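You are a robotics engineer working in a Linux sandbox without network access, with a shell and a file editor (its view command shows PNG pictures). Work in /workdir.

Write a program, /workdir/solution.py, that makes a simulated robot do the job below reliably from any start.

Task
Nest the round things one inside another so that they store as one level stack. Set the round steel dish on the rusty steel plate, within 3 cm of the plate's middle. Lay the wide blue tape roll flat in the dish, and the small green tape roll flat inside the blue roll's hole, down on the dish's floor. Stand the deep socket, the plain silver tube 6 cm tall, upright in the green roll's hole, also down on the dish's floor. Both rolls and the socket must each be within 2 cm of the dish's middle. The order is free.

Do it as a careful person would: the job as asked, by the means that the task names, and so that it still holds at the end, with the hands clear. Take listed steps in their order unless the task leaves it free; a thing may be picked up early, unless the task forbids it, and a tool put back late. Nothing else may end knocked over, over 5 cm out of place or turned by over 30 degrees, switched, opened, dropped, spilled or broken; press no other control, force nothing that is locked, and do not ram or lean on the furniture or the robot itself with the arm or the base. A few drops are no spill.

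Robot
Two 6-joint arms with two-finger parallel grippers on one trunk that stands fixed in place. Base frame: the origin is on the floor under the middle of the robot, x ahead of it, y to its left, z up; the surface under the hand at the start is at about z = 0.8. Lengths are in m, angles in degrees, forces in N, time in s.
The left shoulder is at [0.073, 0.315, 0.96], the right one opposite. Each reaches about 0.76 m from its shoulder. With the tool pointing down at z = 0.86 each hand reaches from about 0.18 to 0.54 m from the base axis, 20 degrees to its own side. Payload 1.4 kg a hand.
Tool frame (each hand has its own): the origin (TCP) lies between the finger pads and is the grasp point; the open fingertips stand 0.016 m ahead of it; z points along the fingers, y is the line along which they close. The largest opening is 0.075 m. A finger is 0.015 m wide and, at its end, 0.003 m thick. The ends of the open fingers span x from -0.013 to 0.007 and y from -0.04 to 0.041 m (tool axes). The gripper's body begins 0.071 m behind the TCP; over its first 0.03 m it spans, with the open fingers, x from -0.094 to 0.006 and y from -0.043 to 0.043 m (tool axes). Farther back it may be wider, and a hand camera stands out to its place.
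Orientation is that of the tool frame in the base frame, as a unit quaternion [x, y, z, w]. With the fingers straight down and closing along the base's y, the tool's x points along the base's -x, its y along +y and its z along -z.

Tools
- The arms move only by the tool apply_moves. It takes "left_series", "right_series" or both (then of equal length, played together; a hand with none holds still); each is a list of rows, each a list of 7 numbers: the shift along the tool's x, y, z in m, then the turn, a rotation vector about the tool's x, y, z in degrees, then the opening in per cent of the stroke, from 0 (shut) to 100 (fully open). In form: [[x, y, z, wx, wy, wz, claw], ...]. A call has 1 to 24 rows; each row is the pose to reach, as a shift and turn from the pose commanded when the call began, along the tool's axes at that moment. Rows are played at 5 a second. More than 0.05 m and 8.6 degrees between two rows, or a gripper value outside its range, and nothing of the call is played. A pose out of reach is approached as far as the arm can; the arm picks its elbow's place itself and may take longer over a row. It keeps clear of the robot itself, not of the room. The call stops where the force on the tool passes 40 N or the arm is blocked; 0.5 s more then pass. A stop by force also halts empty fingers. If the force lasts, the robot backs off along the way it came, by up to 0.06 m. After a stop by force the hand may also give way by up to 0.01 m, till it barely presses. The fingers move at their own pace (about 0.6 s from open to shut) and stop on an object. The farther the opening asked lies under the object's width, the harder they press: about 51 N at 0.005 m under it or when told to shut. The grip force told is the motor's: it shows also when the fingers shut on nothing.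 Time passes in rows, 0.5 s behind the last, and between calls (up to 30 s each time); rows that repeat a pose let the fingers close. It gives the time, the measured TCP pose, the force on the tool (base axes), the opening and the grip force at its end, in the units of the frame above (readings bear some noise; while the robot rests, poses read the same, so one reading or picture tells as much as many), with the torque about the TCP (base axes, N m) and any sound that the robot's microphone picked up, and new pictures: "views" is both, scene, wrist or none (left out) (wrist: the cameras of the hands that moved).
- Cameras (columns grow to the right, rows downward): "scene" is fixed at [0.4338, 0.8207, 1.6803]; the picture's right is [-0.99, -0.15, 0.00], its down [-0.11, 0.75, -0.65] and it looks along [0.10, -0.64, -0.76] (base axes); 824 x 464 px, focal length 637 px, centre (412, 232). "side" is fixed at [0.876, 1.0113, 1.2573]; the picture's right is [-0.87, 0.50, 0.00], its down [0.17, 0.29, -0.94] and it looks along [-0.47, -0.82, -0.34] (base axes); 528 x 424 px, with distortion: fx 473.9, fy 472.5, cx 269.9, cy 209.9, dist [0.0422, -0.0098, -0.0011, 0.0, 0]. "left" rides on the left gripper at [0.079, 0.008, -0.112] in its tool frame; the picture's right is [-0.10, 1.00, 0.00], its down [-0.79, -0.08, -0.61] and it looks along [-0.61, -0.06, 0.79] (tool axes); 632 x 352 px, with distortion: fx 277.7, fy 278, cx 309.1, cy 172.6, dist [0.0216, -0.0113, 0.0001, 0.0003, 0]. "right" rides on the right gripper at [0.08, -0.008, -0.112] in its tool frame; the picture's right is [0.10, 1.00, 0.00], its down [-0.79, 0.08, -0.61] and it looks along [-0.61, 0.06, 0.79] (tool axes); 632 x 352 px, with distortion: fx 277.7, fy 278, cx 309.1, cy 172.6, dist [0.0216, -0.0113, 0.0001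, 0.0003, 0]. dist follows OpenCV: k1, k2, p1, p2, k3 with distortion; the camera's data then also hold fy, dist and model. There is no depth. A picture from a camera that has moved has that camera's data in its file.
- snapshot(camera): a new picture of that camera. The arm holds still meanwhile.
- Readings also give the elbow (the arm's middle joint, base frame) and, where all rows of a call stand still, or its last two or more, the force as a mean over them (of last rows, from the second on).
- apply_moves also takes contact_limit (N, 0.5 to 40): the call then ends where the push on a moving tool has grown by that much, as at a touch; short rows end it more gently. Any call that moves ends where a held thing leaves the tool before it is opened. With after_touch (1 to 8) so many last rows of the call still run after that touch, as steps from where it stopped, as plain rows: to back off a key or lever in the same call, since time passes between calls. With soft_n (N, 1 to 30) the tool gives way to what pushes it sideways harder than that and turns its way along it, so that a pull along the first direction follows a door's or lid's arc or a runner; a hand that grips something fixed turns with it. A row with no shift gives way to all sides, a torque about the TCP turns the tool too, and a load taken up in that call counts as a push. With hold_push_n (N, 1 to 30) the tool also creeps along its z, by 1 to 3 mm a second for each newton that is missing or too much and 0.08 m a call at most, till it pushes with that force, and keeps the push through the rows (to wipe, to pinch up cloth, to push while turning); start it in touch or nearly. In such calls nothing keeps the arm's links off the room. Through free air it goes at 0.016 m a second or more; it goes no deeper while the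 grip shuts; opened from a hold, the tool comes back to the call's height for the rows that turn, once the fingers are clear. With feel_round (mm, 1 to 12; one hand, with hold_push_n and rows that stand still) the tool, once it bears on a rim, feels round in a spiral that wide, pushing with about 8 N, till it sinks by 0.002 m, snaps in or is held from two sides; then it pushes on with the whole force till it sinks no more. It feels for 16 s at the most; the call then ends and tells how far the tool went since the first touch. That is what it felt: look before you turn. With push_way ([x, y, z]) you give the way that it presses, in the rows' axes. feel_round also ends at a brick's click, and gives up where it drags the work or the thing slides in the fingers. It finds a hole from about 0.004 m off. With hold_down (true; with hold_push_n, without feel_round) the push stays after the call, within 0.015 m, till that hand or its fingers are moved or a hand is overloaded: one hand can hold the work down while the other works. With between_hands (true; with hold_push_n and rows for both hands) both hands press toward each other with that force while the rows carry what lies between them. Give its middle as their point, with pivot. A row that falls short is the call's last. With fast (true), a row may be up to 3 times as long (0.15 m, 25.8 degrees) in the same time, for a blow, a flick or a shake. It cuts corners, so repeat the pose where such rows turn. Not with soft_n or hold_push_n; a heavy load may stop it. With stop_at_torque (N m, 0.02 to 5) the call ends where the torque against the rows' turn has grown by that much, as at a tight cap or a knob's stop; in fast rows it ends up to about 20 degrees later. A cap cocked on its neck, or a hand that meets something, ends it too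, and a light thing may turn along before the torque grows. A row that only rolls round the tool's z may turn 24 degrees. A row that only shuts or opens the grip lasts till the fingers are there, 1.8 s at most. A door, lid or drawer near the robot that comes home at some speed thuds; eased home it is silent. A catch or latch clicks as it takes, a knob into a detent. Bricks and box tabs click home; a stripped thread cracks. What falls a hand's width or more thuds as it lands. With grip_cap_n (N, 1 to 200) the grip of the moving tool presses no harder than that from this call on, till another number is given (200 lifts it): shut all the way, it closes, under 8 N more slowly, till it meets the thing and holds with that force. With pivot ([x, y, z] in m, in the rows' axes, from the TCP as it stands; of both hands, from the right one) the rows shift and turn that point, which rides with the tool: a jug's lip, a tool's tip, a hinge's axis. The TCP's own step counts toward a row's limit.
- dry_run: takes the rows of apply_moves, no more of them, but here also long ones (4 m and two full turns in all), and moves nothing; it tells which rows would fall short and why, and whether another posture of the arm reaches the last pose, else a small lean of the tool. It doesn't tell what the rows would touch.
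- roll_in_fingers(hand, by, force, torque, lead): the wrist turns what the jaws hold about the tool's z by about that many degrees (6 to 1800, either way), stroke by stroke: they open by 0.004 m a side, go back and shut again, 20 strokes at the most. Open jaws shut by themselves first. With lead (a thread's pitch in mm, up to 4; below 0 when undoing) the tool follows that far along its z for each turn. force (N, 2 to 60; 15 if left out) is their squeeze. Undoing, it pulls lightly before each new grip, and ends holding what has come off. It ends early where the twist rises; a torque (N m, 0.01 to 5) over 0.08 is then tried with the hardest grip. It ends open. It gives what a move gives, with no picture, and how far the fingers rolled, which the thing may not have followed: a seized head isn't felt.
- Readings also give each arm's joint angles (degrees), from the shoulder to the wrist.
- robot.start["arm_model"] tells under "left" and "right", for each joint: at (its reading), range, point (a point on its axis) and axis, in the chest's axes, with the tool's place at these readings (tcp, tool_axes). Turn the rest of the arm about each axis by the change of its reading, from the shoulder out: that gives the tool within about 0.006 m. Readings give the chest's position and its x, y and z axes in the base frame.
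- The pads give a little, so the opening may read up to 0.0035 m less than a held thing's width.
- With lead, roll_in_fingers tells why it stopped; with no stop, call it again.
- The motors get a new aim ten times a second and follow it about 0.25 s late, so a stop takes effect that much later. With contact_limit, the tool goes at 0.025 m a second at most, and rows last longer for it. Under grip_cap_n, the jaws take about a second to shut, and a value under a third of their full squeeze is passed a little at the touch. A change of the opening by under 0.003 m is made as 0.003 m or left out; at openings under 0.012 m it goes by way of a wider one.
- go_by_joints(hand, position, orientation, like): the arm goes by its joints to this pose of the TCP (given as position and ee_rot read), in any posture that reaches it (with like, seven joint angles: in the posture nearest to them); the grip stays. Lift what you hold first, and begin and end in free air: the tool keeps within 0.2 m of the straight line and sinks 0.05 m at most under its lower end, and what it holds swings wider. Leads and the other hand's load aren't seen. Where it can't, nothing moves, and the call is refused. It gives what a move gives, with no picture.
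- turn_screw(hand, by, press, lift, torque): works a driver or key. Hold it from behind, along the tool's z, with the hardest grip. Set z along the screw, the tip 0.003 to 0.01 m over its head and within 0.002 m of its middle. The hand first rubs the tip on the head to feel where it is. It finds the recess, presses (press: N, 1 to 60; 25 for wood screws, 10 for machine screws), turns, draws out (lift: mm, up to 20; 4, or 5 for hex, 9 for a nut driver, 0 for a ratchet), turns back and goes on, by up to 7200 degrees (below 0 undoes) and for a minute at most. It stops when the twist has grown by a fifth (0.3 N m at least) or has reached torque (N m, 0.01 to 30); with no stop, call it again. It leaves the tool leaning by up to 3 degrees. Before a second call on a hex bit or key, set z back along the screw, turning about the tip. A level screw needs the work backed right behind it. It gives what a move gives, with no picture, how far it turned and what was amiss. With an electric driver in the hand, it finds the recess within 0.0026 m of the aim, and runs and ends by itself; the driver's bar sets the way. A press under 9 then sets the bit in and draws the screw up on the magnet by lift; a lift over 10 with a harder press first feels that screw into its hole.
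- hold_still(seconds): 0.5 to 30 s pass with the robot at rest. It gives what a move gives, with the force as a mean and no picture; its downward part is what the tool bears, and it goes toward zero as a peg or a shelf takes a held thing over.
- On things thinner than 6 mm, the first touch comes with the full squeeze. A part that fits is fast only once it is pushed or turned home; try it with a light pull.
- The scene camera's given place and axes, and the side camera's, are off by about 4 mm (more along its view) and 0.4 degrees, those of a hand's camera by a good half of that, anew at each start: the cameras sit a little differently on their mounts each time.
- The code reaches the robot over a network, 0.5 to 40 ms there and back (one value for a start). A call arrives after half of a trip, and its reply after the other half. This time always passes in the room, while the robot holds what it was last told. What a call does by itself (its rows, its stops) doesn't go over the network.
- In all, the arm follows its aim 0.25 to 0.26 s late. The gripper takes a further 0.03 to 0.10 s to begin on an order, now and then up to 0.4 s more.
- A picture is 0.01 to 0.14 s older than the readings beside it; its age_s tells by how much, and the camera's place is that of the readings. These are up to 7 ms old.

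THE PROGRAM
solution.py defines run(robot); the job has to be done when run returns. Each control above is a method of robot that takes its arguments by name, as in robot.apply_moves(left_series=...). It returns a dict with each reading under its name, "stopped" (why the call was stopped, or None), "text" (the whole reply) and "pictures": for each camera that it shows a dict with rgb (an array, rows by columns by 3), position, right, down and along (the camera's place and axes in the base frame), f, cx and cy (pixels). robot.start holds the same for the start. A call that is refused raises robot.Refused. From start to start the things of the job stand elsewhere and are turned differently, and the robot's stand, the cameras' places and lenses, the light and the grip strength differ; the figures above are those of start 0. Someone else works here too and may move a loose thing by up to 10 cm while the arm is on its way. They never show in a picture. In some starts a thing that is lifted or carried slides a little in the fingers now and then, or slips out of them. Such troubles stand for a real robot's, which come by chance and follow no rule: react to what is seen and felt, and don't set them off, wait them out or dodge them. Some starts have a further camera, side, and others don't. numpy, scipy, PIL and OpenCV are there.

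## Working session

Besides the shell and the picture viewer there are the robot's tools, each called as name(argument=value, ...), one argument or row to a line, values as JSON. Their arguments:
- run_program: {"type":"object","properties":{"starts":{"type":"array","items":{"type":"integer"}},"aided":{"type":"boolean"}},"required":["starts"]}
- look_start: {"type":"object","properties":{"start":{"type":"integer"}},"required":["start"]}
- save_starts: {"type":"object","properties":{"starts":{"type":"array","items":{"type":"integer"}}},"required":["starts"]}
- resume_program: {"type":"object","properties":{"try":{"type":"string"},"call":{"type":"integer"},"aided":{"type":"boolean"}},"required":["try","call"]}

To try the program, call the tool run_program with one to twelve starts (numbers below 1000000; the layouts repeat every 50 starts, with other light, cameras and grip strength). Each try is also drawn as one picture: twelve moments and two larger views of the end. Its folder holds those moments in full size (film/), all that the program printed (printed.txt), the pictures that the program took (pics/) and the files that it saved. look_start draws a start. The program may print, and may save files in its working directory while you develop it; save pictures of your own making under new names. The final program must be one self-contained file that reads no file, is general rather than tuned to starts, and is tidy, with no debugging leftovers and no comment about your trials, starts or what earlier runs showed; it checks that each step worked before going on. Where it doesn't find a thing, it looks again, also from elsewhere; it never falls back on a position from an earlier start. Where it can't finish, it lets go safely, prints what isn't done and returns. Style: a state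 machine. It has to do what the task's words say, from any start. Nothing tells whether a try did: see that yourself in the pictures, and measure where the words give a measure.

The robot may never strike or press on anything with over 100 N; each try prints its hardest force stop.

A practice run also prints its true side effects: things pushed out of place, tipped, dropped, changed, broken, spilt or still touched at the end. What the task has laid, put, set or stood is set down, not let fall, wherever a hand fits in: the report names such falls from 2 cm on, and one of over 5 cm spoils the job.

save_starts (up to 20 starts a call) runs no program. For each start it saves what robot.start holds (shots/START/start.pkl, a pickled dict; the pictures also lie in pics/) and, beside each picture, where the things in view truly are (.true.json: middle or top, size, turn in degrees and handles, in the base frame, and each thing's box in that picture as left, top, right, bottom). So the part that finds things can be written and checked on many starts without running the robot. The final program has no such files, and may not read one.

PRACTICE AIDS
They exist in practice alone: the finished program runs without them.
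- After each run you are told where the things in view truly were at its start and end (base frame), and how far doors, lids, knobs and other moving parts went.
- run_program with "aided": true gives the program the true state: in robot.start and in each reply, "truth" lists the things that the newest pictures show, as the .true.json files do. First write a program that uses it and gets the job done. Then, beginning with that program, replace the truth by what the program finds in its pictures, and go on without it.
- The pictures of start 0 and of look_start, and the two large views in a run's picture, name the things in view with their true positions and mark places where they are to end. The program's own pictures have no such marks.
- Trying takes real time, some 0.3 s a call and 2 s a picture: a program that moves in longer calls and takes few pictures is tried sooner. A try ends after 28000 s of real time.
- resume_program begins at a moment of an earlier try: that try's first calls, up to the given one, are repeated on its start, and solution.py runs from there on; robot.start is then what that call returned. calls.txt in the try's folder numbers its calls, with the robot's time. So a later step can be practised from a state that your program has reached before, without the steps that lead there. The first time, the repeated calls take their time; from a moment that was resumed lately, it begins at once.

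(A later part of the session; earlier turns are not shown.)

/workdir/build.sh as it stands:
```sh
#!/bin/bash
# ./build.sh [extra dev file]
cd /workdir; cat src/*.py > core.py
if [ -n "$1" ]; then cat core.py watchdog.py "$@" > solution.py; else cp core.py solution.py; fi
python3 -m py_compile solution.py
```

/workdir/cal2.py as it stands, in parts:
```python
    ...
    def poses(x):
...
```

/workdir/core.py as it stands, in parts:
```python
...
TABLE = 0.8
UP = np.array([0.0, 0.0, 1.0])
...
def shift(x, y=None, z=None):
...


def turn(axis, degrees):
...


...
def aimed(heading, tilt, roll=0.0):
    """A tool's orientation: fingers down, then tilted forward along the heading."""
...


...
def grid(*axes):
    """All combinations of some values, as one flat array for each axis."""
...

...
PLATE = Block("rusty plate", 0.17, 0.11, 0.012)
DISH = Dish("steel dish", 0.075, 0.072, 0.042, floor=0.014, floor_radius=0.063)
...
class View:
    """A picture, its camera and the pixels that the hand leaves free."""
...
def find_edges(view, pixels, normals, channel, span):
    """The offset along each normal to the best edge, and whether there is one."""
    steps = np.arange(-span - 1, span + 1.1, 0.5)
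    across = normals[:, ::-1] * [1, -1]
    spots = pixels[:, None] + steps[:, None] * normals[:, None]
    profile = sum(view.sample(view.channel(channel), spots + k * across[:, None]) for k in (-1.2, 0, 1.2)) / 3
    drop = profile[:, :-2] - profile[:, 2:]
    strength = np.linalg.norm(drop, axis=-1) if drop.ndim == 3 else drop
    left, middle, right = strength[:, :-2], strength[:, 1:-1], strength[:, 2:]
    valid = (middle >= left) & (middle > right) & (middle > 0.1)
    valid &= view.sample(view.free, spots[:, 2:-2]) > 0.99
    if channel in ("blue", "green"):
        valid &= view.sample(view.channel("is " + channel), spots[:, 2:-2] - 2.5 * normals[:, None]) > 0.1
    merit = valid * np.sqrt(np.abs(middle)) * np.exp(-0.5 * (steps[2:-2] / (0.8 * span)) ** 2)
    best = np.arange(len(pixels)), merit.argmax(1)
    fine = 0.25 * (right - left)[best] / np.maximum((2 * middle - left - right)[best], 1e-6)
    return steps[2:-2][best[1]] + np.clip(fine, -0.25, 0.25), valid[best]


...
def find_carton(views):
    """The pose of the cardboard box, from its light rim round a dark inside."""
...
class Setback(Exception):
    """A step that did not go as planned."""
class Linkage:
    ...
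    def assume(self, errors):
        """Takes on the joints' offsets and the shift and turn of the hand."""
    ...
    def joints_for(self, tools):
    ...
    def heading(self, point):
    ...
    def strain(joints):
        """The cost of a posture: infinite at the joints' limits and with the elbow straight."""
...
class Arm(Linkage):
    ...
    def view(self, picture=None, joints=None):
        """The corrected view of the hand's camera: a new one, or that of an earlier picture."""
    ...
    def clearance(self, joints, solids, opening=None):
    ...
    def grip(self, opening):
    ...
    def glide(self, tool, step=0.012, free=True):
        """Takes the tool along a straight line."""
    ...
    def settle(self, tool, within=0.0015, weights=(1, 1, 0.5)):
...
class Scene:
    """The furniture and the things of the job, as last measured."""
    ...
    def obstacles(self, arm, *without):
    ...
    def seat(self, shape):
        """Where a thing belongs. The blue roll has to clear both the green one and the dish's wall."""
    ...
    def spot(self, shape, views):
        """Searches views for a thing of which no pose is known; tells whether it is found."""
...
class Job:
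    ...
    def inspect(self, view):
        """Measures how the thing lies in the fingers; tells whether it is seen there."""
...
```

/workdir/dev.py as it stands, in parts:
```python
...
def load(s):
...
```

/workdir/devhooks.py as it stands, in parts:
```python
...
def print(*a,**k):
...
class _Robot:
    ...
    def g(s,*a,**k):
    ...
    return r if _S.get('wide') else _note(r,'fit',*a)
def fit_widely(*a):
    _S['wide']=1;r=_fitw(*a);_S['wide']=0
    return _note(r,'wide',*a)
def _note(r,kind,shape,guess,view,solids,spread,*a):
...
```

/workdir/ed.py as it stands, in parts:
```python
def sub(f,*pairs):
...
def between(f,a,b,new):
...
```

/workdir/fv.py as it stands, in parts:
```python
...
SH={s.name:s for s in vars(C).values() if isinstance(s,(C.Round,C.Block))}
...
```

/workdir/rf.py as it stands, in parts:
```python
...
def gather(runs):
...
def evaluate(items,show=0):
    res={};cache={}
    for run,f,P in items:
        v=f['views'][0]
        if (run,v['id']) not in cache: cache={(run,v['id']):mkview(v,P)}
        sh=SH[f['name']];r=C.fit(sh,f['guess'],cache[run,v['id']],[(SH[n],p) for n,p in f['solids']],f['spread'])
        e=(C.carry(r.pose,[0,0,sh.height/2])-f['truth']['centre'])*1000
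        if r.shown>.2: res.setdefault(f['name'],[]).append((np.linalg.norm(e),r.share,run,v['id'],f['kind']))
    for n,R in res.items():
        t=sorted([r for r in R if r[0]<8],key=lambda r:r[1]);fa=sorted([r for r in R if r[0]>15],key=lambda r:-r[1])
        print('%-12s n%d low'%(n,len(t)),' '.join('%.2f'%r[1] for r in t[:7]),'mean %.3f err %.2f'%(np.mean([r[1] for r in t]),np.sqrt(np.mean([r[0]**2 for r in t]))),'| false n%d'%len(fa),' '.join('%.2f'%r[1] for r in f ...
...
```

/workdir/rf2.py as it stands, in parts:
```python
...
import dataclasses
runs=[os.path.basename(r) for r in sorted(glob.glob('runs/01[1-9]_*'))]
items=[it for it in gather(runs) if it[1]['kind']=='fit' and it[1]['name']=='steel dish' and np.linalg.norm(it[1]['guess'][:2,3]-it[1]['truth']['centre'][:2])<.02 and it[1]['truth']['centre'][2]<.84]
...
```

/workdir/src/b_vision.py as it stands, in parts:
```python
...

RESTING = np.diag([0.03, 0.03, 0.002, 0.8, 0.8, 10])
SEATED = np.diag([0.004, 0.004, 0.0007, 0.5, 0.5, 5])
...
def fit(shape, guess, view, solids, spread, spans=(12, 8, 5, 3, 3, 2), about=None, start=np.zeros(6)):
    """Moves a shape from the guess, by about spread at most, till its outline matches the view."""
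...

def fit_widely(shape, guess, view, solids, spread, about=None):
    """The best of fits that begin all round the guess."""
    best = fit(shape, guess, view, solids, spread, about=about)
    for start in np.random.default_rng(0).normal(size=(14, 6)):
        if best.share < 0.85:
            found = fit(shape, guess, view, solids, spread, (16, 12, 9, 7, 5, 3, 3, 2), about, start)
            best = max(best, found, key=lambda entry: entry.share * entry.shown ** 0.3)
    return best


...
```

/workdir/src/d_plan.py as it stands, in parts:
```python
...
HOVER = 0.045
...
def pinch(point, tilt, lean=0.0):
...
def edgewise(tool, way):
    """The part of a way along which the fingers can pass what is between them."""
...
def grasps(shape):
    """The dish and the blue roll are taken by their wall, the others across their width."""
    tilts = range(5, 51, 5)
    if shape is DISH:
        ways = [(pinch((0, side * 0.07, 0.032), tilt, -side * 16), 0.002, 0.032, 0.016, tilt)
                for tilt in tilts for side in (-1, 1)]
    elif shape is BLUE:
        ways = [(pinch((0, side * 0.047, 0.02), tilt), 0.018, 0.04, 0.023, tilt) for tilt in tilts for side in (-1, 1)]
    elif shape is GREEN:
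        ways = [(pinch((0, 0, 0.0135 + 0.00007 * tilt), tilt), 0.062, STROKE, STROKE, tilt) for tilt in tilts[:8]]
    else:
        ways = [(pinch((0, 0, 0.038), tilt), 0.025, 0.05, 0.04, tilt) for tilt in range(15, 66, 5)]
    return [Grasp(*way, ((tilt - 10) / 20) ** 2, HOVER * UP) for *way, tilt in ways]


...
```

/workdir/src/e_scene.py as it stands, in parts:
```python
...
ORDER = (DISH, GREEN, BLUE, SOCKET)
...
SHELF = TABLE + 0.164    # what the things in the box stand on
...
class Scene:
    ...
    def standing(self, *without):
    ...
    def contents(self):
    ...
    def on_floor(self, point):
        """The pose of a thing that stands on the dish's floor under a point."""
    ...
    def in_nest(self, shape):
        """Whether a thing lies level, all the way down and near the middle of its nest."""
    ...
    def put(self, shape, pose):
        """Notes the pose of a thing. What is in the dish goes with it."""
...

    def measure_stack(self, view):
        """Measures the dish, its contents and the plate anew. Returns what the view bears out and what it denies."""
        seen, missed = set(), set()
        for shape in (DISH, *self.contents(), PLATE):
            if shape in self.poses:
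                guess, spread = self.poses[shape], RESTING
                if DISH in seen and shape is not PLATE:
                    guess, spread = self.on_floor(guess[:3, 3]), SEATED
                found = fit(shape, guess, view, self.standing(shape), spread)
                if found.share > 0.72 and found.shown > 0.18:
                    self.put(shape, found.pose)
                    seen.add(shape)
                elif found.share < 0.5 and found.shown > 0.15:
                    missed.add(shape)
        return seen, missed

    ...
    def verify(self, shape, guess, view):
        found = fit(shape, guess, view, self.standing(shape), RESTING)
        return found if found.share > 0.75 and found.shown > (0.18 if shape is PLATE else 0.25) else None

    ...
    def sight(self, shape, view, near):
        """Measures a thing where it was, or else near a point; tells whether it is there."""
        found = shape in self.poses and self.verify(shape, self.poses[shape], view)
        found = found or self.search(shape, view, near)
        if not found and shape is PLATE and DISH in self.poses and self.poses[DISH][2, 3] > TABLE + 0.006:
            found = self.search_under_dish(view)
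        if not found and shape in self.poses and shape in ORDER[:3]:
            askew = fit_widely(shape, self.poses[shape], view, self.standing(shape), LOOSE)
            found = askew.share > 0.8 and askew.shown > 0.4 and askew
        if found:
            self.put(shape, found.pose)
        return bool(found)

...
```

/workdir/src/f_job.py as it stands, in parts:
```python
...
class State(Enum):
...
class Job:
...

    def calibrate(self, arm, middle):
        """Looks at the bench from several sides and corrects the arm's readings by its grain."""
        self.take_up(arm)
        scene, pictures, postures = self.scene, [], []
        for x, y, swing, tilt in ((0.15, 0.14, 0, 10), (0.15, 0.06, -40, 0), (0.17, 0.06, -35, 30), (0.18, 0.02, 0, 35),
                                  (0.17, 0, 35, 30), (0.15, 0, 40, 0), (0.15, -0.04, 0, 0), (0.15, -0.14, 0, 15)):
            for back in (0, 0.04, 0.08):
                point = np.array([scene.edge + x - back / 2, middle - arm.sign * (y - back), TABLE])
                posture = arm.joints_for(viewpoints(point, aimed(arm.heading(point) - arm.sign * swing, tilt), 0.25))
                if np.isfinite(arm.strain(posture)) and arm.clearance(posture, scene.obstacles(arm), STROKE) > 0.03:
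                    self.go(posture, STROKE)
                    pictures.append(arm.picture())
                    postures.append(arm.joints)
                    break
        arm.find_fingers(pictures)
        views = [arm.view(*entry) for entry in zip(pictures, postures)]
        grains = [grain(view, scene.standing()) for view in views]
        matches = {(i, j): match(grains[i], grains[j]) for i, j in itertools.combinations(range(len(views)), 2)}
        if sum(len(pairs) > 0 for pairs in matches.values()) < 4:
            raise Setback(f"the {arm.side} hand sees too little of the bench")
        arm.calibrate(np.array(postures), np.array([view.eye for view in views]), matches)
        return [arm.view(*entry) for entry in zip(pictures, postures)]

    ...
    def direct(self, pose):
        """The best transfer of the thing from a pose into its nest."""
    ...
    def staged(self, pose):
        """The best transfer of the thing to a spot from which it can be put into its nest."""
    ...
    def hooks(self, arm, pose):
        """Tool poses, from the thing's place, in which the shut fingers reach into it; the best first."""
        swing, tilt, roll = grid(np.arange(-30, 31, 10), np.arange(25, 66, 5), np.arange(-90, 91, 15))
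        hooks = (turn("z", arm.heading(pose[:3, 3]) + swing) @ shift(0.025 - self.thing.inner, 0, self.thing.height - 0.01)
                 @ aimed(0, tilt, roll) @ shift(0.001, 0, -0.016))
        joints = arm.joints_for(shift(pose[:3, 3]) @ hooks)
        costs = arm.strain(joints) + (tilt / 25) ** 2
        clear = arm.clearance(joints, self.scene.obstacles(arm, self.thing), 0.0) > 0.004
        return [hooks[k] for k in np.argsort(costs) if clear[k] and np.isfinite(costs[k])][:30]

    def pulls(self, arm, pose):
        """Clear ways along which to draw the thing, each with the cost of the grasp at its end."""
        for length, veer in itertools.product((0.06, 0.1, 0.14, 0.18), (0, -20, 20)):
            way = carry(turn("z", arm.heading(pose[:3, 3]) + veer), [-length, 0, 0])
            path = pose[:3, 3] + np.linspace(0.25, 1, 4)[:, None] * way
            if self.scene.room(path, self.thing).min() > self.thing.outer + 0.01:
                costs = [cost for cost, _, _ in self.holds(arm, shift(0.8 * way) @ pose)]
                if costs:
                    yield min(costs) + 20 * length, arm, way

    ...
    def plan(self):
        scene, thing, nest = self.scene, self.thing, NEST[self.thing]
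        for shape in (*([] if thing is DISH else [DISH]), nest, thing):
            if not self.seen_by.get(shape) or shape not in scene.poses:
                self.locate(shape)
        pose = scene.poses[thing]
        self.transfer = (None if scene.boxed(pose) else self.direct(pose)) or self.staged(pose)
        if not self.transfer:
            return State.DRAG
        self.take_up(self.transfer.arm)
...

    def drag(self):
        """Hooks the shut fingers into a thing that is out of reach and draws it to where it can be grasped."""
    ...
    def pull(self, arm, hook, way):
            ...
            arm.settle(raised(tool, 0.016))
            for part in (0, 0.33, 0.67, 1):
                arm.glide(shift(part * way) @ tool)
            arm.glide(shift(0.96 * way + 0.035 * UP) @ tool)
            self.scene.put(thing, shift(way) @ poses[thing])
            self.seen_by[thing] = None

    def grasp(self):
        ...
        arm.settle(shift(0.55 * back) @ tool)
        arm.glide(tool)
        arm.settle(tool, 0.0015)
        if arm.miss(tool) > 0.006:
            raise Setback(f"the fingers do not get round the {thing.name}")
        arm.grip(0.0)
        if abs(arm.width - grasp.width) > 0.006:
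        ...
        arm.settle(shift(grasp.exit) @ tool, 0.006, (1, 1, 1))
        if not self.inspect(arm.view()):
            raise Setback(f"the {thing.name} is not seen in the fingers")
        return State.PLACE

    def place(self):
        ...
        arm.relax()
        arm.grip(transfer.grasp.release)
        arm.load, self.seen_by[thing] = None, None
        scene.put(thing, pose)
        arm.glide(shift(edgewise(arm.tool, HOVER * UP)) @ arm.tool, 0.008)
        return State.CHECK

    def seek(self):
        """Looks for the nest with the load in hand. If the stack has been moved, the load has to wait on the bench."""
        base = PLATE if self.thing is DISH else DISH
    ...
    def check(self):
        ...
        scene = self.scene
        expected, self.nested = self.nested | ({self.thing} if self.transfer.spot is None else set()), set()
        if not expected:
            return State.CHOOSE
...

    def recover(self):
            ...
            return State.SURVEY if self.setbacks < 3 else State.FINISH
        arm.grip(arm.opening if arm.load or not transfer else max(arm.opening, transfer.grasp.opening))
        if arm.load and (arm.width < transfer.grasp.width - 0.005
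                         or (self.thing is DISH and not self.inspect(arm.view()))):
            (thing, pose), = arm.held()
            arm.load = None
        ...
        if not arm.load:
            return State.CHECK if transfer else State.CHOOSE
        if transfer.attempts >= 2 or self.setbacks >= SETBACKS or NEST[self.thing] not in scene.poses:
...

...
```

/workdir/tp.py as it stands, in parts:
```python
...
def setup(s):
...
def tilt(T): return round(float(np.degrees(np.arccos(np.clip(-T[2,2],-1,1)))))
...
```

```bash
cd /workdir && cat ed.py && python3 - <<'E'
from ed import *
sub('src/b_vision.py',
('RESTING = np.diag(','SLIDING = np.diag([0.03, 0.03, 0, 0, 0, 10])\nRESTING = np.diag('),
('def fit_widely(','''def fit_resting(shape, guess, view, solids):
    """Slides a shape onto its outline, and only then lets it rise or lean a little."""
    slid = fit(shape, guess, view, solids, SLIDING, (12, 8, 5))
    return fit(shape, slid.pose, view, solids, RESTING, (3, 3, 2))


def fit_widely('''))
sub('src/e_scene.py',
('''                guess, spread = self.poses[shape], RESTING
                if DISH in seen and shape is not PLATE:
                    guess, spread = self.on_floor(guess[:3, 3]), SEATED
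                found = fit(shape, guess, view, self.standing(shape), spread)
''','''                if DISH in seen and shape is not PLATE:
                    found = fit(shape, self.on_floor(self.poses[shape][:3, 3]), view, self.standing(shape), SEATED)
                else:
                    found = fit_resting(shape, self.rested(shape), view, self.standing(shape))
'''),
('''    def measure_stack(self''','''    def rested(self, shape):
        """The pose of a thing, levelled and at the nearest height at which it can rest."""
        pose = self.poses[shape]
        if shape in self.contents():
            return self.on_floor(pose[:3, 3])
        base = min((TABLE, TABLE + PLATE.height, SHELF), key=lambda height: abs(height - pose[2, 3]))
        return shift(*pose[:2, 3], base) @ turn("z", np.degrees(np.arctan2(pose[1, 0], pose[0, 0])))

    def measure_stack(self'''),
('found = fit(shape, guess, view, self.standing(shape), RESTING)','found = fit_resting(shape, guess, view, self.standing(shape))'),
('self.verify(shape, self.poses[shape], view)','self.verify(shape, self.rested(shape), view)'))
sub('src/d_plan.py',('pinch((0, 0, 0.038), tilt)','pinch((0, 0, 0.043), tilt)'))
sub('src/f_job.py',
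('''        pose = scene.poses[thing]
        self.transfer = (None''','''        if scene.in_nest(thing):
            self.nested.add(thing)
            return State.CHOOSE
        pose = scene.poses[thing]
        self.transfer = (None'''),
('''            for part in (0, 0.33, 0.67, 1):
                arm.glide(shift(part * way) @ tool)
            arm.glide(shift(0.96 * way + 0.035 * UP) @ tool)
''','''            arm.glide(tool)
            for part in (0.33, 0.67, 1):
                arm.glide(shift(part * way) @ tool, free=False)
            arm.settle(shift(0.96 * way + 0.035 * UP) @ tool, 0.005, (1, 1, 1))
'''),
('''        arm.grip(transfer.grasp.release)
        arm.load, self.seen_by[thing] = None, None
        scene.put(thing, pose)
        arm.glide(shift(edgewise(arm.tool, HOVER * UP)) @ arm.tool, 0.008)
''','''        arm.load, self.seen_by[thing] = None, None
        scene.put(thing, pose)
        arm.grip(transfer.grasp.release)
        above = shift(edgewise(arm.tool, HOVER * UP)) @ arm.tool
        arm.glide(above, 0.008)
        arm.settle(above, 0.012, (1, 1, 1))
'''),
('''        expected, self.nested = self.nested | ({self.thing} if self.transfer.spot is None else set()), set()
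''','''        expected, self.nested = self.nested | set(filter(scene.in_nest, ORDER)), set()
'''),
('''        arm.grip(arm.opening if arm.load or not transfer else max(arm.opening, transfer.grasp.opening))
''','''        arm.grip(arm.opening if arm.load or arm.opening > 0 else arm.width + 0.008)
'''))
sub('devhooks.py',('''def fit_widely(*a):''','''_fitr=fit_resting
def fit_resting(*a):
    _S['wide']=1;r=_fitr(*a);_S['wide']=0
    return _note(r,'fit',*a,RESTING)
def fit_widely(*a):'''))
sub('rf.py',("r=C.fit(sh,f['guess'],cache[run,v['id']],[(SH[n],p) for n,p in f['solids']],f['spread'])","a=sh,f['guess'],cache[run,v['id']],[(SH[n],p) for n,p in f['solids']];r=C.fit_resting(*a) if f['kind']=='fit' else C.fit(*a,f['spread'])"))
E
python3 rf.py 013_start0 013_start5 013_start17 013_start24 012_start1 012_start3 012_start23 012_start25 | cut -c1-140 > /tmp/after_pre.txt 2>&1; ./build.sh devhooks.py; python3 rf.py 013_start0 013_start5 013_start17 013_start24 012_start1 012_start3 012_start23 012_start25 | cut -c1-260
```

```text
def sub(f,*pairs):
    f='/workdir/'+f;s=open(f).read()
    for a,b in pairs:
        assert s.count(a)==1,(f,a,s.count(a))
        s=s.replace(a,b)
    open(f,'w').write(s)
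def between(f,a,b,new):
    f='/workdir/'+f;s=open(f).read();i=s.index(a);j=s.index(b,i)
    open(f,'w').write(s[:i]+new+s[j:])
rusty plate  n72 low 0.56 0.64 0.68 0.71 0.72 0.74 0.76 mean 0.921 err 3.92 | false n0  [('013_start24', 37, 'fit'), ('013_start5', 346, 'fit'), ('013_start5', 311, 'fit')] []
steel dish   n237 low 0.40 0.59 0.62 0.68 0.69 0.71 0.74 mean 0.930 err 3.87 | false n22 0.73 0.66 0.65 0.62 0.61 [('012_start1', 48, 'hand'), ('012_start25', 71, 'hand'), ('013_start0', 50, 'hand')] [('013_start5', 173, 'fit'), ('013_start5', 318, 'fit'), ('0
green roll   n161 low 0.46 0.52 0.58 0.58 0.58 0.61 0.62 mean 0.920 err 3.66 | false n7 0.52 0.35 0.21 0.20 0.19 [('013_start17', 89, 'hand'), ('013_start0', 112, 'hand'), ('013_start0', 101, 'hand')] [('013_start24', 227, 'fit'), ('013_start24', 227, 'fit'), 
blue roll    n149 low 0.48 0.54 0.60 0.62 0.63 0.65 0.68 mean 0.938 err 3.31 | false n6 0.31 0.20 0.12 0.12 0.09 [('013_start17', 166, 'seat'), ('013_start24', 170, 'seat'), ('013_start24', 222, 'seat')] [('013_start24', 227, 'fit'), ('013_start24', 227, 'fit'
socket       n113 low 0.57 0.60 0.62 0.65 0.67 0.68 0.68 mean 0.870 err 3.47 | false n140 0.80 0.80 0.79 0.78 0.77 [('012_start3', 275, 'hand'), ('013_start17', 227, 'hand'), ('013_start24', 217, 'hand')] [('012_start3', 151, 'fit'), ('012_start3', 255, 'fit')Traceback (most recent call last):
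  File "/workdir/rf.py", line 23, in <module>
    if __name__=='__main__': evaluate(gather(sys.argv[1:]),3)
                             ~~~~~~~~^^^^^^^^^^^^^^^^^^^^^^^^
  File "/workdir/rf.py", line 17, in evaluate
    sh=SH[f['name']];a=sh,f['guess'],cache[run,v['id']],[(SH[n],p) for n,p in f['solids']];r=C.fit_resting(*a) if f['kind']=='fit' else C.fit(*a,f['spread'])
                                                                                             ^^^^^^^^^^^^^
AttributeError: module 'core' has no attribute 'fit_resting'
```

```bash
cd /workdir && SC=2 python3 zs.py green 013_start17:89,100 013_start0:101,112,106 2>&1 | tail -1; grep -hE "(hand|wide) green" runs/013_start17/log.txt runs/013_start0/log.txt | cut -c1-170
```

```text
[80 t149 r92]     hand green roll [80] at [685.2 326.5 839.4] slope 1.1 share 0.71 shown 0.87 moved [1.2 0.1 0.6] TRUE err [ 0.4  0.5 -1.1] 1
[80 t149 r92]     wide green roll [80] at [685.5 326.5 839.4] slope 1.0 share 0.71 shown 0.87 moved [1.4 0.1 6.5] TRUE err [ 0.6  0.5 -1.1] 1
[83 t159 r100]     hand green roll [83] at [572.8 -85.7 876. ] slope 0.4 share 0.60 shown 0.88 moved [ 1.9 -1.3  0.1] TRUE err [0.7 0.3 0.5] 1
[83 t159 r101]     wide green roll [83] at [573.4 -86.2 875.8] slope 0.6 share 0.61 shown 0.88 moved [ 2.6 -1.8  5.9] TRUE err [ 1.3 -0.1  0.3] 1
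[85 t161 r103]     hand green roll [85] at [569.8 -86.7 855.4] slope 0.5 share 0.57 shown 0.88 moved [ 1.7 -1.1  0.1] TRUE err [ 0.9 -0.7  1.9] 1
[85 t161 r103]     wide green roll [85] at [570.6 -87.4 855.1] slope 0.2 share 0.58 shown 0.88 moved [ 2.5 -1.8  5.8] TRUE err [ 1.7 -1.4  1.6] 1
[89 t166 r107]     hand green roll [89] at [568.7 -87.3 827.6] slope 0.2 share 0.46 shown 0.74 moved [-0.  -0.5  0.1] TRUE err [-1.3  0.7  1.1] 1
[89 t166 r108]     wide green roll [89] at [569.7 -88.  827.3] slope 0.5 share 0.47 shown 0.74 moved [ 1.  -1.1  5.8] TRUE err [-0.3  0.1  0.8] 1
[101 t181 r117]     hand green roll [101] at [645.7 223.1 840.8] slope 0.9 share 0.60 shown 0.88 moved [1.4 0.4 1. ] TRUE err [0.9 4.1 0.3] 1
[101 t181 r118]     wide green roll [101] at [646.1 223.1 840.7] slope 0.8 share 0.60 shown 0.88 moved [1.7 0.3 6.9] TRUE err [1.2 4.  0.2] 1
[106 t190 r124]     hand green roll [106] at [572.4 -31.7 873. ] slope 0.6 share 0.67 shown 0.88 moved [ 0.7 -0.2  1. ] TRUE err [2.4 0.2 1.5] 1
[106 t190 r125]     wide green roll [106] at [572.5 -31.9 872.9] slope 0.6 share 0.70 shown 0.88 moved [ 0.9 -0.4  6.9] TRUE err [2.5 0.  1.4] 1
[108 t192 r127]     hand green roll [108] at [570.4 -37.8 858.4] slope 0.3 share 0.67 shown 0.88 moved [-0.1  0.2 -0. ] TRUE err [ 2.4  0.2 -0.1] 0
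[108 t192 r127]     wide green roll [108] at [570.4 -37.8 858.4] slope 0.3 share 0.68 shown 0.88 moved [-0.1  0.3  6. ] TRUE err [ 2.4  0.3 -0.1] 0
[112 t197 r131]     hand green roll [112] at [570.  -39.  826.5] slope 0.5 share 0.54 shown 0.74 moved [-0.4 -0.2  0.3] TRUE err [2. 0. 0.] 0
[112 t197 r132]     wide green roll [112] at [569.2 -38.5 826.8] slope 0.5 share 0.54 shown 0.74 moved [-1.2  0.4  6.5] TRUE err [1.2 0.6 0.3] 0
```

View /workdir/v/a.png

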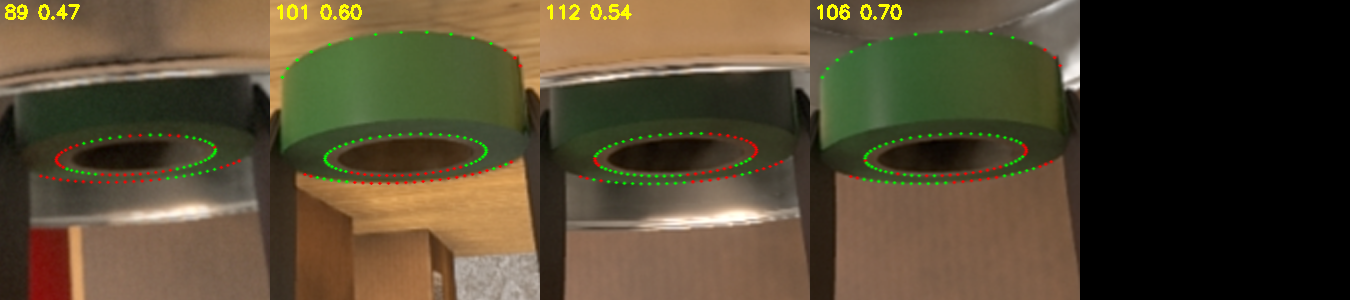

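```bash
cd /workdir && cat > rf3.py <<'E'
from rf import *
import inspect
runs=[os.path.basename(r) for r in sorted(glob.glob('runs/01[1-9]_*'))]
items=[it for it in gather(runs) if 'roll' in it[1]['name'] and not (it[1]['kind']=='seat' and it[0] in('013_start5','013_start24'))]
src=inspect.getsource(C.find_edges);src2=inspect.getsource(C.View.channel)
import textwrap
for a,b in (("2.5 * normals[:, None]) > 0.1",)*2,("2.5 * normals[:, None]) > 0.1","1.5 * normals[:, None]) > 0.1"),("2.5 * normals[:, None]) > 0.1","1.5 * normals[:, None]) > 0.01"),("2.5 * normals[:, None]) > 0.1","2 * normals[:, None]) > 0.01")):
    exec(src.replace(a,b),vars(C));print(b);evaluate(items)
E
python3 rf3.py
```

```text
2.5 * normals[:, None]) > 0.1
green roll   n163 low 0.46 0.52 0.58 0.58 0.58 0.61 0.62 mean 0.919 err 4.00 | false n8 0.52 0.35 0.21 0.20 0.19
blue roll    n137 low 0.48 0.59 0.62 0.63 0.65 0.68 0.72 mean 0.939 err 3.43 | false n7 0.31 0.20 0.12 0.12 0.12
1.5 * normals[:, None]) > 0.1
green roll   n163 low 0.27 0.42 0.43 0.43 0.46 0.54 0.56 mean 0.899 err 4.00 | false n8 0.52 0.35 0.22 0.19 0.16
blue roll    n137 low 0.48 0.55 0.59 0.62 0.63 0.65 0.68 mean 0.934 err 3.43 | false n7 0.31 0.20 0.12 0.12 0.12
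1.5 * normals[:, None]) > 0.01
green roll   n163 low 0.58 0.60 0.62 0.62 0.63 0.64 0.65 mean 0.920 err 4.00 | false n8 0.52 0.35 0.20 0.19 0.16
blue roll    n137 low 0.48 0.59 0.62 0.63 0.65 0.68 0.75 mean 0.939 err 3.43 | false n7 0.31 0.20 0.12 0.12 0.12
2 * normals[:, None]) > 0.01
green roll   n163 low 0.61 0.62 0.64 0.65 0.67 0.68 0.71 mean 0.928 err 4.00 | false n8 0.52 0.35 0.22 0.21 0.20
blue roll    n137 low 0.48 0.59 0.62 0.63 0.65 0.68 0.76 mean 0.941 err 3.43 | false n7 0.31 0.20 0.12 0.12 0.12
```

```bash
cd /workdir && python3 - <<'E'
from ed import *
sub('src/b_vision.py',("2.5 * normals[:, None]) > 0.1","2 * normals[:, None]) > 0.01"))
sub('src/f_job.py',
('''        if not self.inspect(arm.view()):
            raise Setback(f"the {thing.name} is not seen in the fingers")
''','''        if not self.holding():
            raise Setback(f"the {thing.name} is not in the fingers")
'''),
('''        if arm.load and (arm.width < transfer.grasp.width - 0.005
                         or (self.thing is DISH and not self.inspect(arm.view()))):
''','''        if arm.load and not self.holding():
'''),
('''    def calibrate(self, arm, middle):''','''    def holding(self):
        """Whether the thing is in the fingers. The dish's wall is too thin for their opening to tell."""
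        arm = self.arm
        return abs(arm.width - self.transfer.grasp.width) < 0.006 and (self.inspect(arm.view()) or self.thing is not DISH)

    def calibrate(self, arm, middle):'''),
('return State.CHECK if transfer else State.CHOOSE','return State.CHECK'))
E
./build.sh devhooks.py; cat > tp2.py <<'E'
"""drag margins"""
from tp import *
rng=np.random.default_rng(0)
def one(s,dg):
    j=setup(s);sc=j.scene
    for a in j.arms: a.assume(rng.normal(size=12)*C.ERROR_SPREAD)
    sc.put(C.DISH,sc.seat(C.DISH));sc.poses[C.GREEN]=C.shift(*dg,0)@sc.poses[C.GREEN];j.thing=C.GREEN;p=sc.poses[C.GREEN]
    t=j.direct(p) or j.staged(p)
    if t: return 'g%d'%tilt(t.grasp.tool)
    o=[];j.pull=lambda arm,hook,way:o.append('%s%d/%d'%(arm.side[0],np.linalg.norm(way)*100,tilt(hook)))
    try: j.drag()
    except C.Setback: return 'FAIL(%d,%d)'%(len([x for a in j.arms for x in j.pulls(a,p)]),len(j.hooks(j.arms[0],p)))
    return o[0]
if __name__=='__main__':
  for s in range(40):
    j=setup(s);g=j.scene.poses[C.GREEN][:2,3];c=j.scene.furniture[C.CARTON][:2,3]
    r=np.hypot(*(g-[.06,.3]))
    if r>.63: print(s,'r%.3f'%r,g*1000,'gap %d'%((g[1]-c[1]-.1575)*1000),*[one(s,d) for d in ((0,0),(.01,-.01),(.02,0),(0,-.02),(.04,0))],flush=True)
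E
python3 tp2.py
```

```text
0 r0.703 [755. 196.] gap 107 l14/45 l14/55 l18/55 l14/50 FAIL(4,0)
2 r0.694 [752. 242.] gap 153 l10/50 l10/50 l14/50 l10/45 l14/45
5 r0.725 [762. 118.] gap 79 l14/55 l18/60 FAIL(4,0) l18/55 FAIL(1,0)
6 r0.691 [750. 268.] gap 79 l14/50 l13/55 l14/50 l10/50 l14/55
7 r0.676 [733. 239.] gap 150 l6/40 l10/45 l10/45 l6/45 l14/55
9 r0.691 [749. 251.] gap 62 l10/50 l14/65 l14/65 l14/60 FAIL(2,1)
10 r0.639 [699. 309.] gap 170 g40 l6/40 l6/40 g40 l6/45
11 r0.639 [688. 182.] gap 93 g40 g40 l6/40 l5/40 l6/45
12 r0.647 [699. 201.] gap 62 l6/45 l10/50 l10/45 l13/45 l13/55
13 r0.688 [729. 140.] gap 51 l10/50 l14/55 l10/55 l14/55 l14/55
14 r0.673 [732. 264.] gap 175 l6/40 l6/40 l10/45 l10/40 l10/50
15 r0.637 [682. 161.] gap 72 l5/35 l6/40 l10/45 l10/35 l10/45
16 r0.671 [727. 231.] gap 142 l10/45 l10/45 l10/45 l10/45 l14/50
20 r0.701 [752. 188.] gap 99 l10/45 l13/50 l14/55 l10/50 l18/60
21 r0.651 [711. 290.] gap 201 l6/40 g40 l10/40 l10/40 l10/45
22 r0.650 [699. 182.] gap 93 l6/40 l6/40 l10/45 l6/40 l6/45
23 r0.660 [719. 260.] gap 71 l6/45 l10/55 l5/50 l10/45 l10/55
24 r0.695 [747. 195.] gap 106 l10/45 l14/50 l14/50 l10/45 l18/55
26 r0.693 [753. 307.] gap 168 l5/45 l10/50 l14/45 l6/45 l13/50
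29 r0.638 [695. 242.] gap 153 l5/40 l6/40 l10/40 g40 l10/45
31 r0.708 [768. 290.] gap 151 l14/50 l14/55 l17/55 l10/50 l18/60
32 r0.663 [722. 265.] gap 176 l10/40 l6/45 l10/40 l6/40 l10/45
33 r0.685 [743. 252.] gap 163 l14/45 l10/45 l14/50 l6/40 l17/55
34 r0.677 [737. 277.] gap 188 l10/45 l10/50 l14/50 l10/40 l14/50
37 r0.670 [719. 179.] gap 90 l10/45 l6/45 l14/50 l10/45 l14/55
38 r0.673 [730. 242.] gap 153 l10/45 l6/40 l10/45 l6/40 l14/50
39 r0.641 [700. 332.] gap 193 g40 g40 l6/40 g40 l6/45
```

```bash
cd /workdir && cat > t1.py <<'E'
from tp import *
for s,d in ((5,.02),(5,.04),(0,.04),(9,.04)):
    j=setup(s);sc=j.scene;sc.poses[C.GREEN]=C.shift(d,0,0)@sc.poses[C.GREEN];j.thing=C.GREEN;pose=sc.poses[C.GREEN];arm=j.arms[0]
    for inn in (.025,.015):
        swing,tilt_,roll=C.grid(np.arange(-40,41,5),np.arange(40,76,2.5),np.arange(-110,111,10))
        hooks=(C.turn("z",arm.heading(pose[:3,3])+swing)@C.shift(inn-.0175,0,.009)@C.aimed(0,tilt_,roll)@C.shift(.001,0,-.016))
        q=arm.joints_for(C.shift(pose[:3,3])@hooks);ok=np.isfinite(arm.strain(q));cl=arm.clearance(q,sc.obstacles(arm,C.GREEN),0.)
        k=np.flatnonzero(ok&(cl>.004));print(s,d,inn,ok.sum(),len(k),[(int(swing[i]),float(tilt_[i]),int(roll[i]),int(q[i,2])) for i in k[np.argsort(-q[k,2])][:5]])
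E
python3 t1.py
```

```text
5 0.02 0.025 1090 26 [(-15, 62.5, 90, 42), (-10, 62.5, 90, 41), (-20, 62.5, 90, 41), (-15, 62.5, 80, 39), (-10, 62.5, 80, 38)]
5 0.02 0.015 1524 57 [(-15, 62.5, 90, 50), (-10, 62.5, 90, 49), (-20, 62.5, 90, 49), (-5, 62.5, 90, 48), (-15, 62.5, 80, 47)]
5 0.04 0.025 204 0 []
5 0.04 0.015 602 5 [(-15, 62.5, 90, 31), (-10, 62.5, 90, 31), (-20, 62.5, 90, 29), (-15, 62.5, 80, 26), (-10, 62.5, 80, 25)]
0 0.04 0.025 1194 49 [(-15, 62.5, 90, 44), (-10, 62.5, 90, 43), (-20, 62.5, 90, 43), (-5, 62.5, 90, 41), (-15, 62.5, 80, 41)]
0 0.04 0.015 1647 117 [(-15, 62.5, 90, 51), (-10, 62.5, 90, 51), (-20, 62.5, 90, 50), (5, 62.5, -90, 49), (-5, 62.5, 90, 49)]
9 0.04 0.025 1772 13 [(-30, 62.5, 90, 46), (-30, 62.5, 80, 44), (-30, 60.0, 90, 43), (-35, 62.5, 90, 41), (-30, 60.0, 80, 40)]
9 0.04 0.015 2209 22 [(-30, 62.5, 90, 52), (-30, 62.5, 80, 50), (-30, 60.0, 90, 49), (-35, 62.5, 90, 47), (-30, 60.0, 80, 47)]
```

```bash
cd /workdir && python3 - <<'E'
from ed import *
between('src/f_job.py','        swing, tilt, roll = grid(np.arange(-30, 31, 10)','        joints = arm.joints_for(shift(pose[:3, 3]) @ hooks)','''        swing, tilt, roll, inset = grid(range(-30, 31, 10), range(26, 63, 4), range(-90, 91, 15), (0.025, 0.015))
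        tips = turn("z", arm.heading(pose[:3, 3]) + swing) @ shift(inset - self.thing.inner, 0, self.thing.height - 0.01)
        hooks = tips @ aimed(0, tilt, roll) @ shift(0.001, 0, -0.016)
''')
sub('src/f_job.py',('costs = arm.strain(joints) + (tilt / 25) ** 2\n','costs = arm.strain(joints) + (tilt / 25) ** 2 - 400 * inset\n'),
('(0.06, 0.1, 0.14, 0.18), (0, -20, 20)','(0.06, 0.1, 0.14, 0.19), (0, -20, 20)'))
E
./build.sh devhooks.py; python3 - <<'E'
from tp2 import *
for s in (0,5,9,13,31): print(s,*[one(s,d) for d in ((0,0),(.01,-.01),(.02,0),(0,-.02),(.03,0),(.04,0),(.05,0))],flush=True)
E
```

```text
0 l14/46 l14/54 l19/58 l14/50 l18/62 l19/62 l19/62
5 l14/54 l13/54 l14/50 l19/58 l19/62 FAIL(2,0) FAIL(2,0)
9 l13/58 l10/58 l14/58 l14/58 l14/62 l14/58 l14/62
13 l10/50 l10/58 l10/54 l14/58 l10/54 l19/62 l19/62
31 l14/46 l14/54 l14/54 l14/54 l19/54 l19/62 l19/62
```

```bash
cd /workdir && cat > t2.py <<'E'
from dev import *
import core as C
N={'steel plate':C.PLATE,'steel parts dish':C.DISH,'masking tape':C.BLUE,'insulating tape':C.GREEN}
for s in range(40):
    d,T=load(s);V=[C.View(d['pictures'][n]) for n in ('scene','side') if n in d['pictures']];so=np.array(T['deep socket']['centre'])
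    c=C.find_carton(V);sc=C.Scene([],c);sc.furniture[C.PAIL]=C.shift(so[0]-.044,so[1]-.515,.8);o=[]
    for n in ('masking tape','insulating tape','steel parts dish','steel plate'):
        sh=N[n];o.append(n[-5:]+(':%d'%(1000*np.linalg.norm(sc.poses[sh][:2,3]-T[n]['centre'][:2])) if sc.spot(sh,V) else ':-'))
    print(s,len(V),((c[:2,3]-so[:2]-[.11,-.134])*1000).round(),*o,flush=True)
E
python3 t2.py | awk '{printf "%s;  ", $0; if (NR%2==0) print ""}'
```

```text
0 2 [-11.  -6.]  tape:8  tape:6  dish:2 plate:6;  1 2 [-3.  0.]  tape:6  tape:4  dish:6 plate:6;  
2 2 [-1. -6.]  tape:14  tape:8  dish:8 plate:18;  3 2 [-6.  4.]  tape:4  tape:1  dish:3 plate:3;  
4 2 [-6.  3.]  tape:0  tape:5  dish:4 plate:4;  5 2 [-9.  8.]  tape:1  tape:5  dish:5 plate:5;  
6 2 [-13.  -4.]  tape:15  tape:11  dish:10 plate:12;  7 2 [-10.   6.]  tape:1  tape:1  dish:1 plate:0;  
8 2 [-6.  1.]  tape:12  tape:6  dish:7 plate:10;  9 2 [-4. 11.]  tape:6  tape:2  dish:5 plate:-;  
10 2 [-2.  4.]  tape:9  tape:3  dish:3 plate:7;  11 2 [-7. -3.]  tape:8  tape:2  dish:4 plate:3;  
12 2 [-11.  10.]  tape:10  tape:5  dish:4 plate:-;  13 2 [ 8. 12.]  tape:17  tape:11  dish:13 plate:14;  
14 2 [-9.  3.]  tape:3  tape:3  dish:1 plate:3;  15 2 [-10.   6.]  tape:6  tape:4  dish:5 plate:6;  
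16 2 [-8.  6.]  tape:5  tape:3  dish:4 plate:4;  17 2 [-11.   6.]  tape:3  tape:5  dish:4 plate:3;  
18 2 [-12.   7.]  tape:14  tape:9  dish:6 plate:10;  19 2 [ 7. -2.]  tape:-  tape:5  dish:6 plate:-;  
20 2 [11. 12.]  tape:2  tape:1  dish:0 plate:1;  21 2 [-6.  3.]  tape:4  tape:4  dish:3 plate:4;  
22 2 [-5.  9.]  tape:3  tape:3  dish:2 plate:3;  23 2 [-16.   5.]  tape:10  tape:10  dish:9 plate:9;  
24 2 [-2.  0.]  tape:15  tape:10  dish:10 plate:15;  25 2 [-5.  4.]  tape:3  tape:5  dish:4 plate:4;  
26 2 [-6.  4.]  tape:2  tape:3  dish:1 plate:1;  27 2 [ 2. 14.]  tape:10  tape:5  dish:6 plate:6;  
28 2 [-13.   6.]  tape:6  tape:-  dish:5 plate:-;  29 2 [-7.  0.]  tape:6  tape:4  dish:5 plate:2;  
30 2 [-13.   9.]  tape:9  tape:6  dish:5 plate:8;  31 2 [0. 1.]  tape:5  tape:10  dish:7 plate:-;  
32 2 [-7.  6.]  tape:14  tape:10  dish:10 plate:13;  33 2 [-12.  15.]  tape:9  tape:8  dish:6 plate:7;  
34 2 [-1.  3.]  tape:9  tape:10  dish:10 plate:8;  35 2 [-8. -2.]  tape:10  tape:7  dish:5 plate:8;  
36 2 [-12.   8.]  tape:10  tape:9  dish:11 plate:11;  37 2 [-10.  -6.]  tape:21  tape:11  dish:13 plate:22;  
38 2 [-7.  3.]  tape:3  tape:4  dish:1 plate:-;  39 2 [-10.   4.]  tape:2  tape:3  dish:2 plate:1;  
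```

```bash
cd /workdir && sed -i "s/for n in ('scene','side') if/for n in ('scene',) if/" t2.py && python3 t2.py | awk '{printf "%s;  ", $0; if (NR%2==0) print ""}' | sed 's/ tape:/ /g;s/ dish:/ /g;s/plate:/ /g'
```

```text
0 1 [-11.  -3.]  8  6  2  6;  1 1 [0. 0.]  6  4  6  6;  
2 1 [-1. -6.]  14  8  8  18;  3 1 [-3.  7.]  4  1  3  3;  
4 1 [-6.  3.]  0  5  4  4;  5 1 [-6.  8.]  1  5  5  5;  
6 1 [-13.  -4.]  15  11  10  12;  7 1 [-10.   6.]  1  1  1  0;  
8 1 [-6. -2.]  12  6  7  9;  9 1 [-4.  8.]  6  2  5  -;  
10 1 [-8.  4.]  9  3  3  -;  11 1 [-7. -3.]  8  2  4  -;  
12 1 [-11.  10.]  10  5  4  -;  13 1 [8. 9.]  17  11  13  14;  
14 1 [-12.   3.]  3  3  1  3;  15 1 [-10.   6.]  6  4  5  6;  
16 1 [-2.  3.]  5  3  4  4;  17 1 [-8.  6.]  3  5  4  3;  
18 1 [-21.  13.]  14  9  6  10;  19 1 [ 7. -2.]  -  5  6  -;  
20 1 [-13.   6.]  2  1  0  1;  21 1 [-6.  6.]  4  4  3  4;  
22 1 [-5.  9.]  3  3  2  3;  23 1 [-22.   2.]  10  10  9  9;  
24 1 [-11.   0.]  15  10  10  15;  25 1 [-14.   7.]  3  5  4  4;  
26 1 [-9.  4.]  2  3  1  1;  27 1 [ 2. 14.]  10  5  6  6;  
28 1 [-16.   6.]  6  -  -  -;  29 1 [-7. -3.]  6  4  5  -;  
30 1 [-19.   9.]  9  6  5  8;  31 1 [0. 1.]  5  10  7  -;  
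32 1 [-16.   6.]  14  10  10  13;  33 1 [-9. 18.]  9  8  6  7;  
34 1 [-1.  6.]  9  10  10  8;  35 1 [-5. -2.]  10  7  5  8;  
36 1 [-9.  8.]  10  9  11  11;  37 1 [-13.  -6.]  21  11  13  22;  
38 1 [-7.  3.]  3  4  1  -;  39 1 [-13.   4.]  2  3  2  0;  
```

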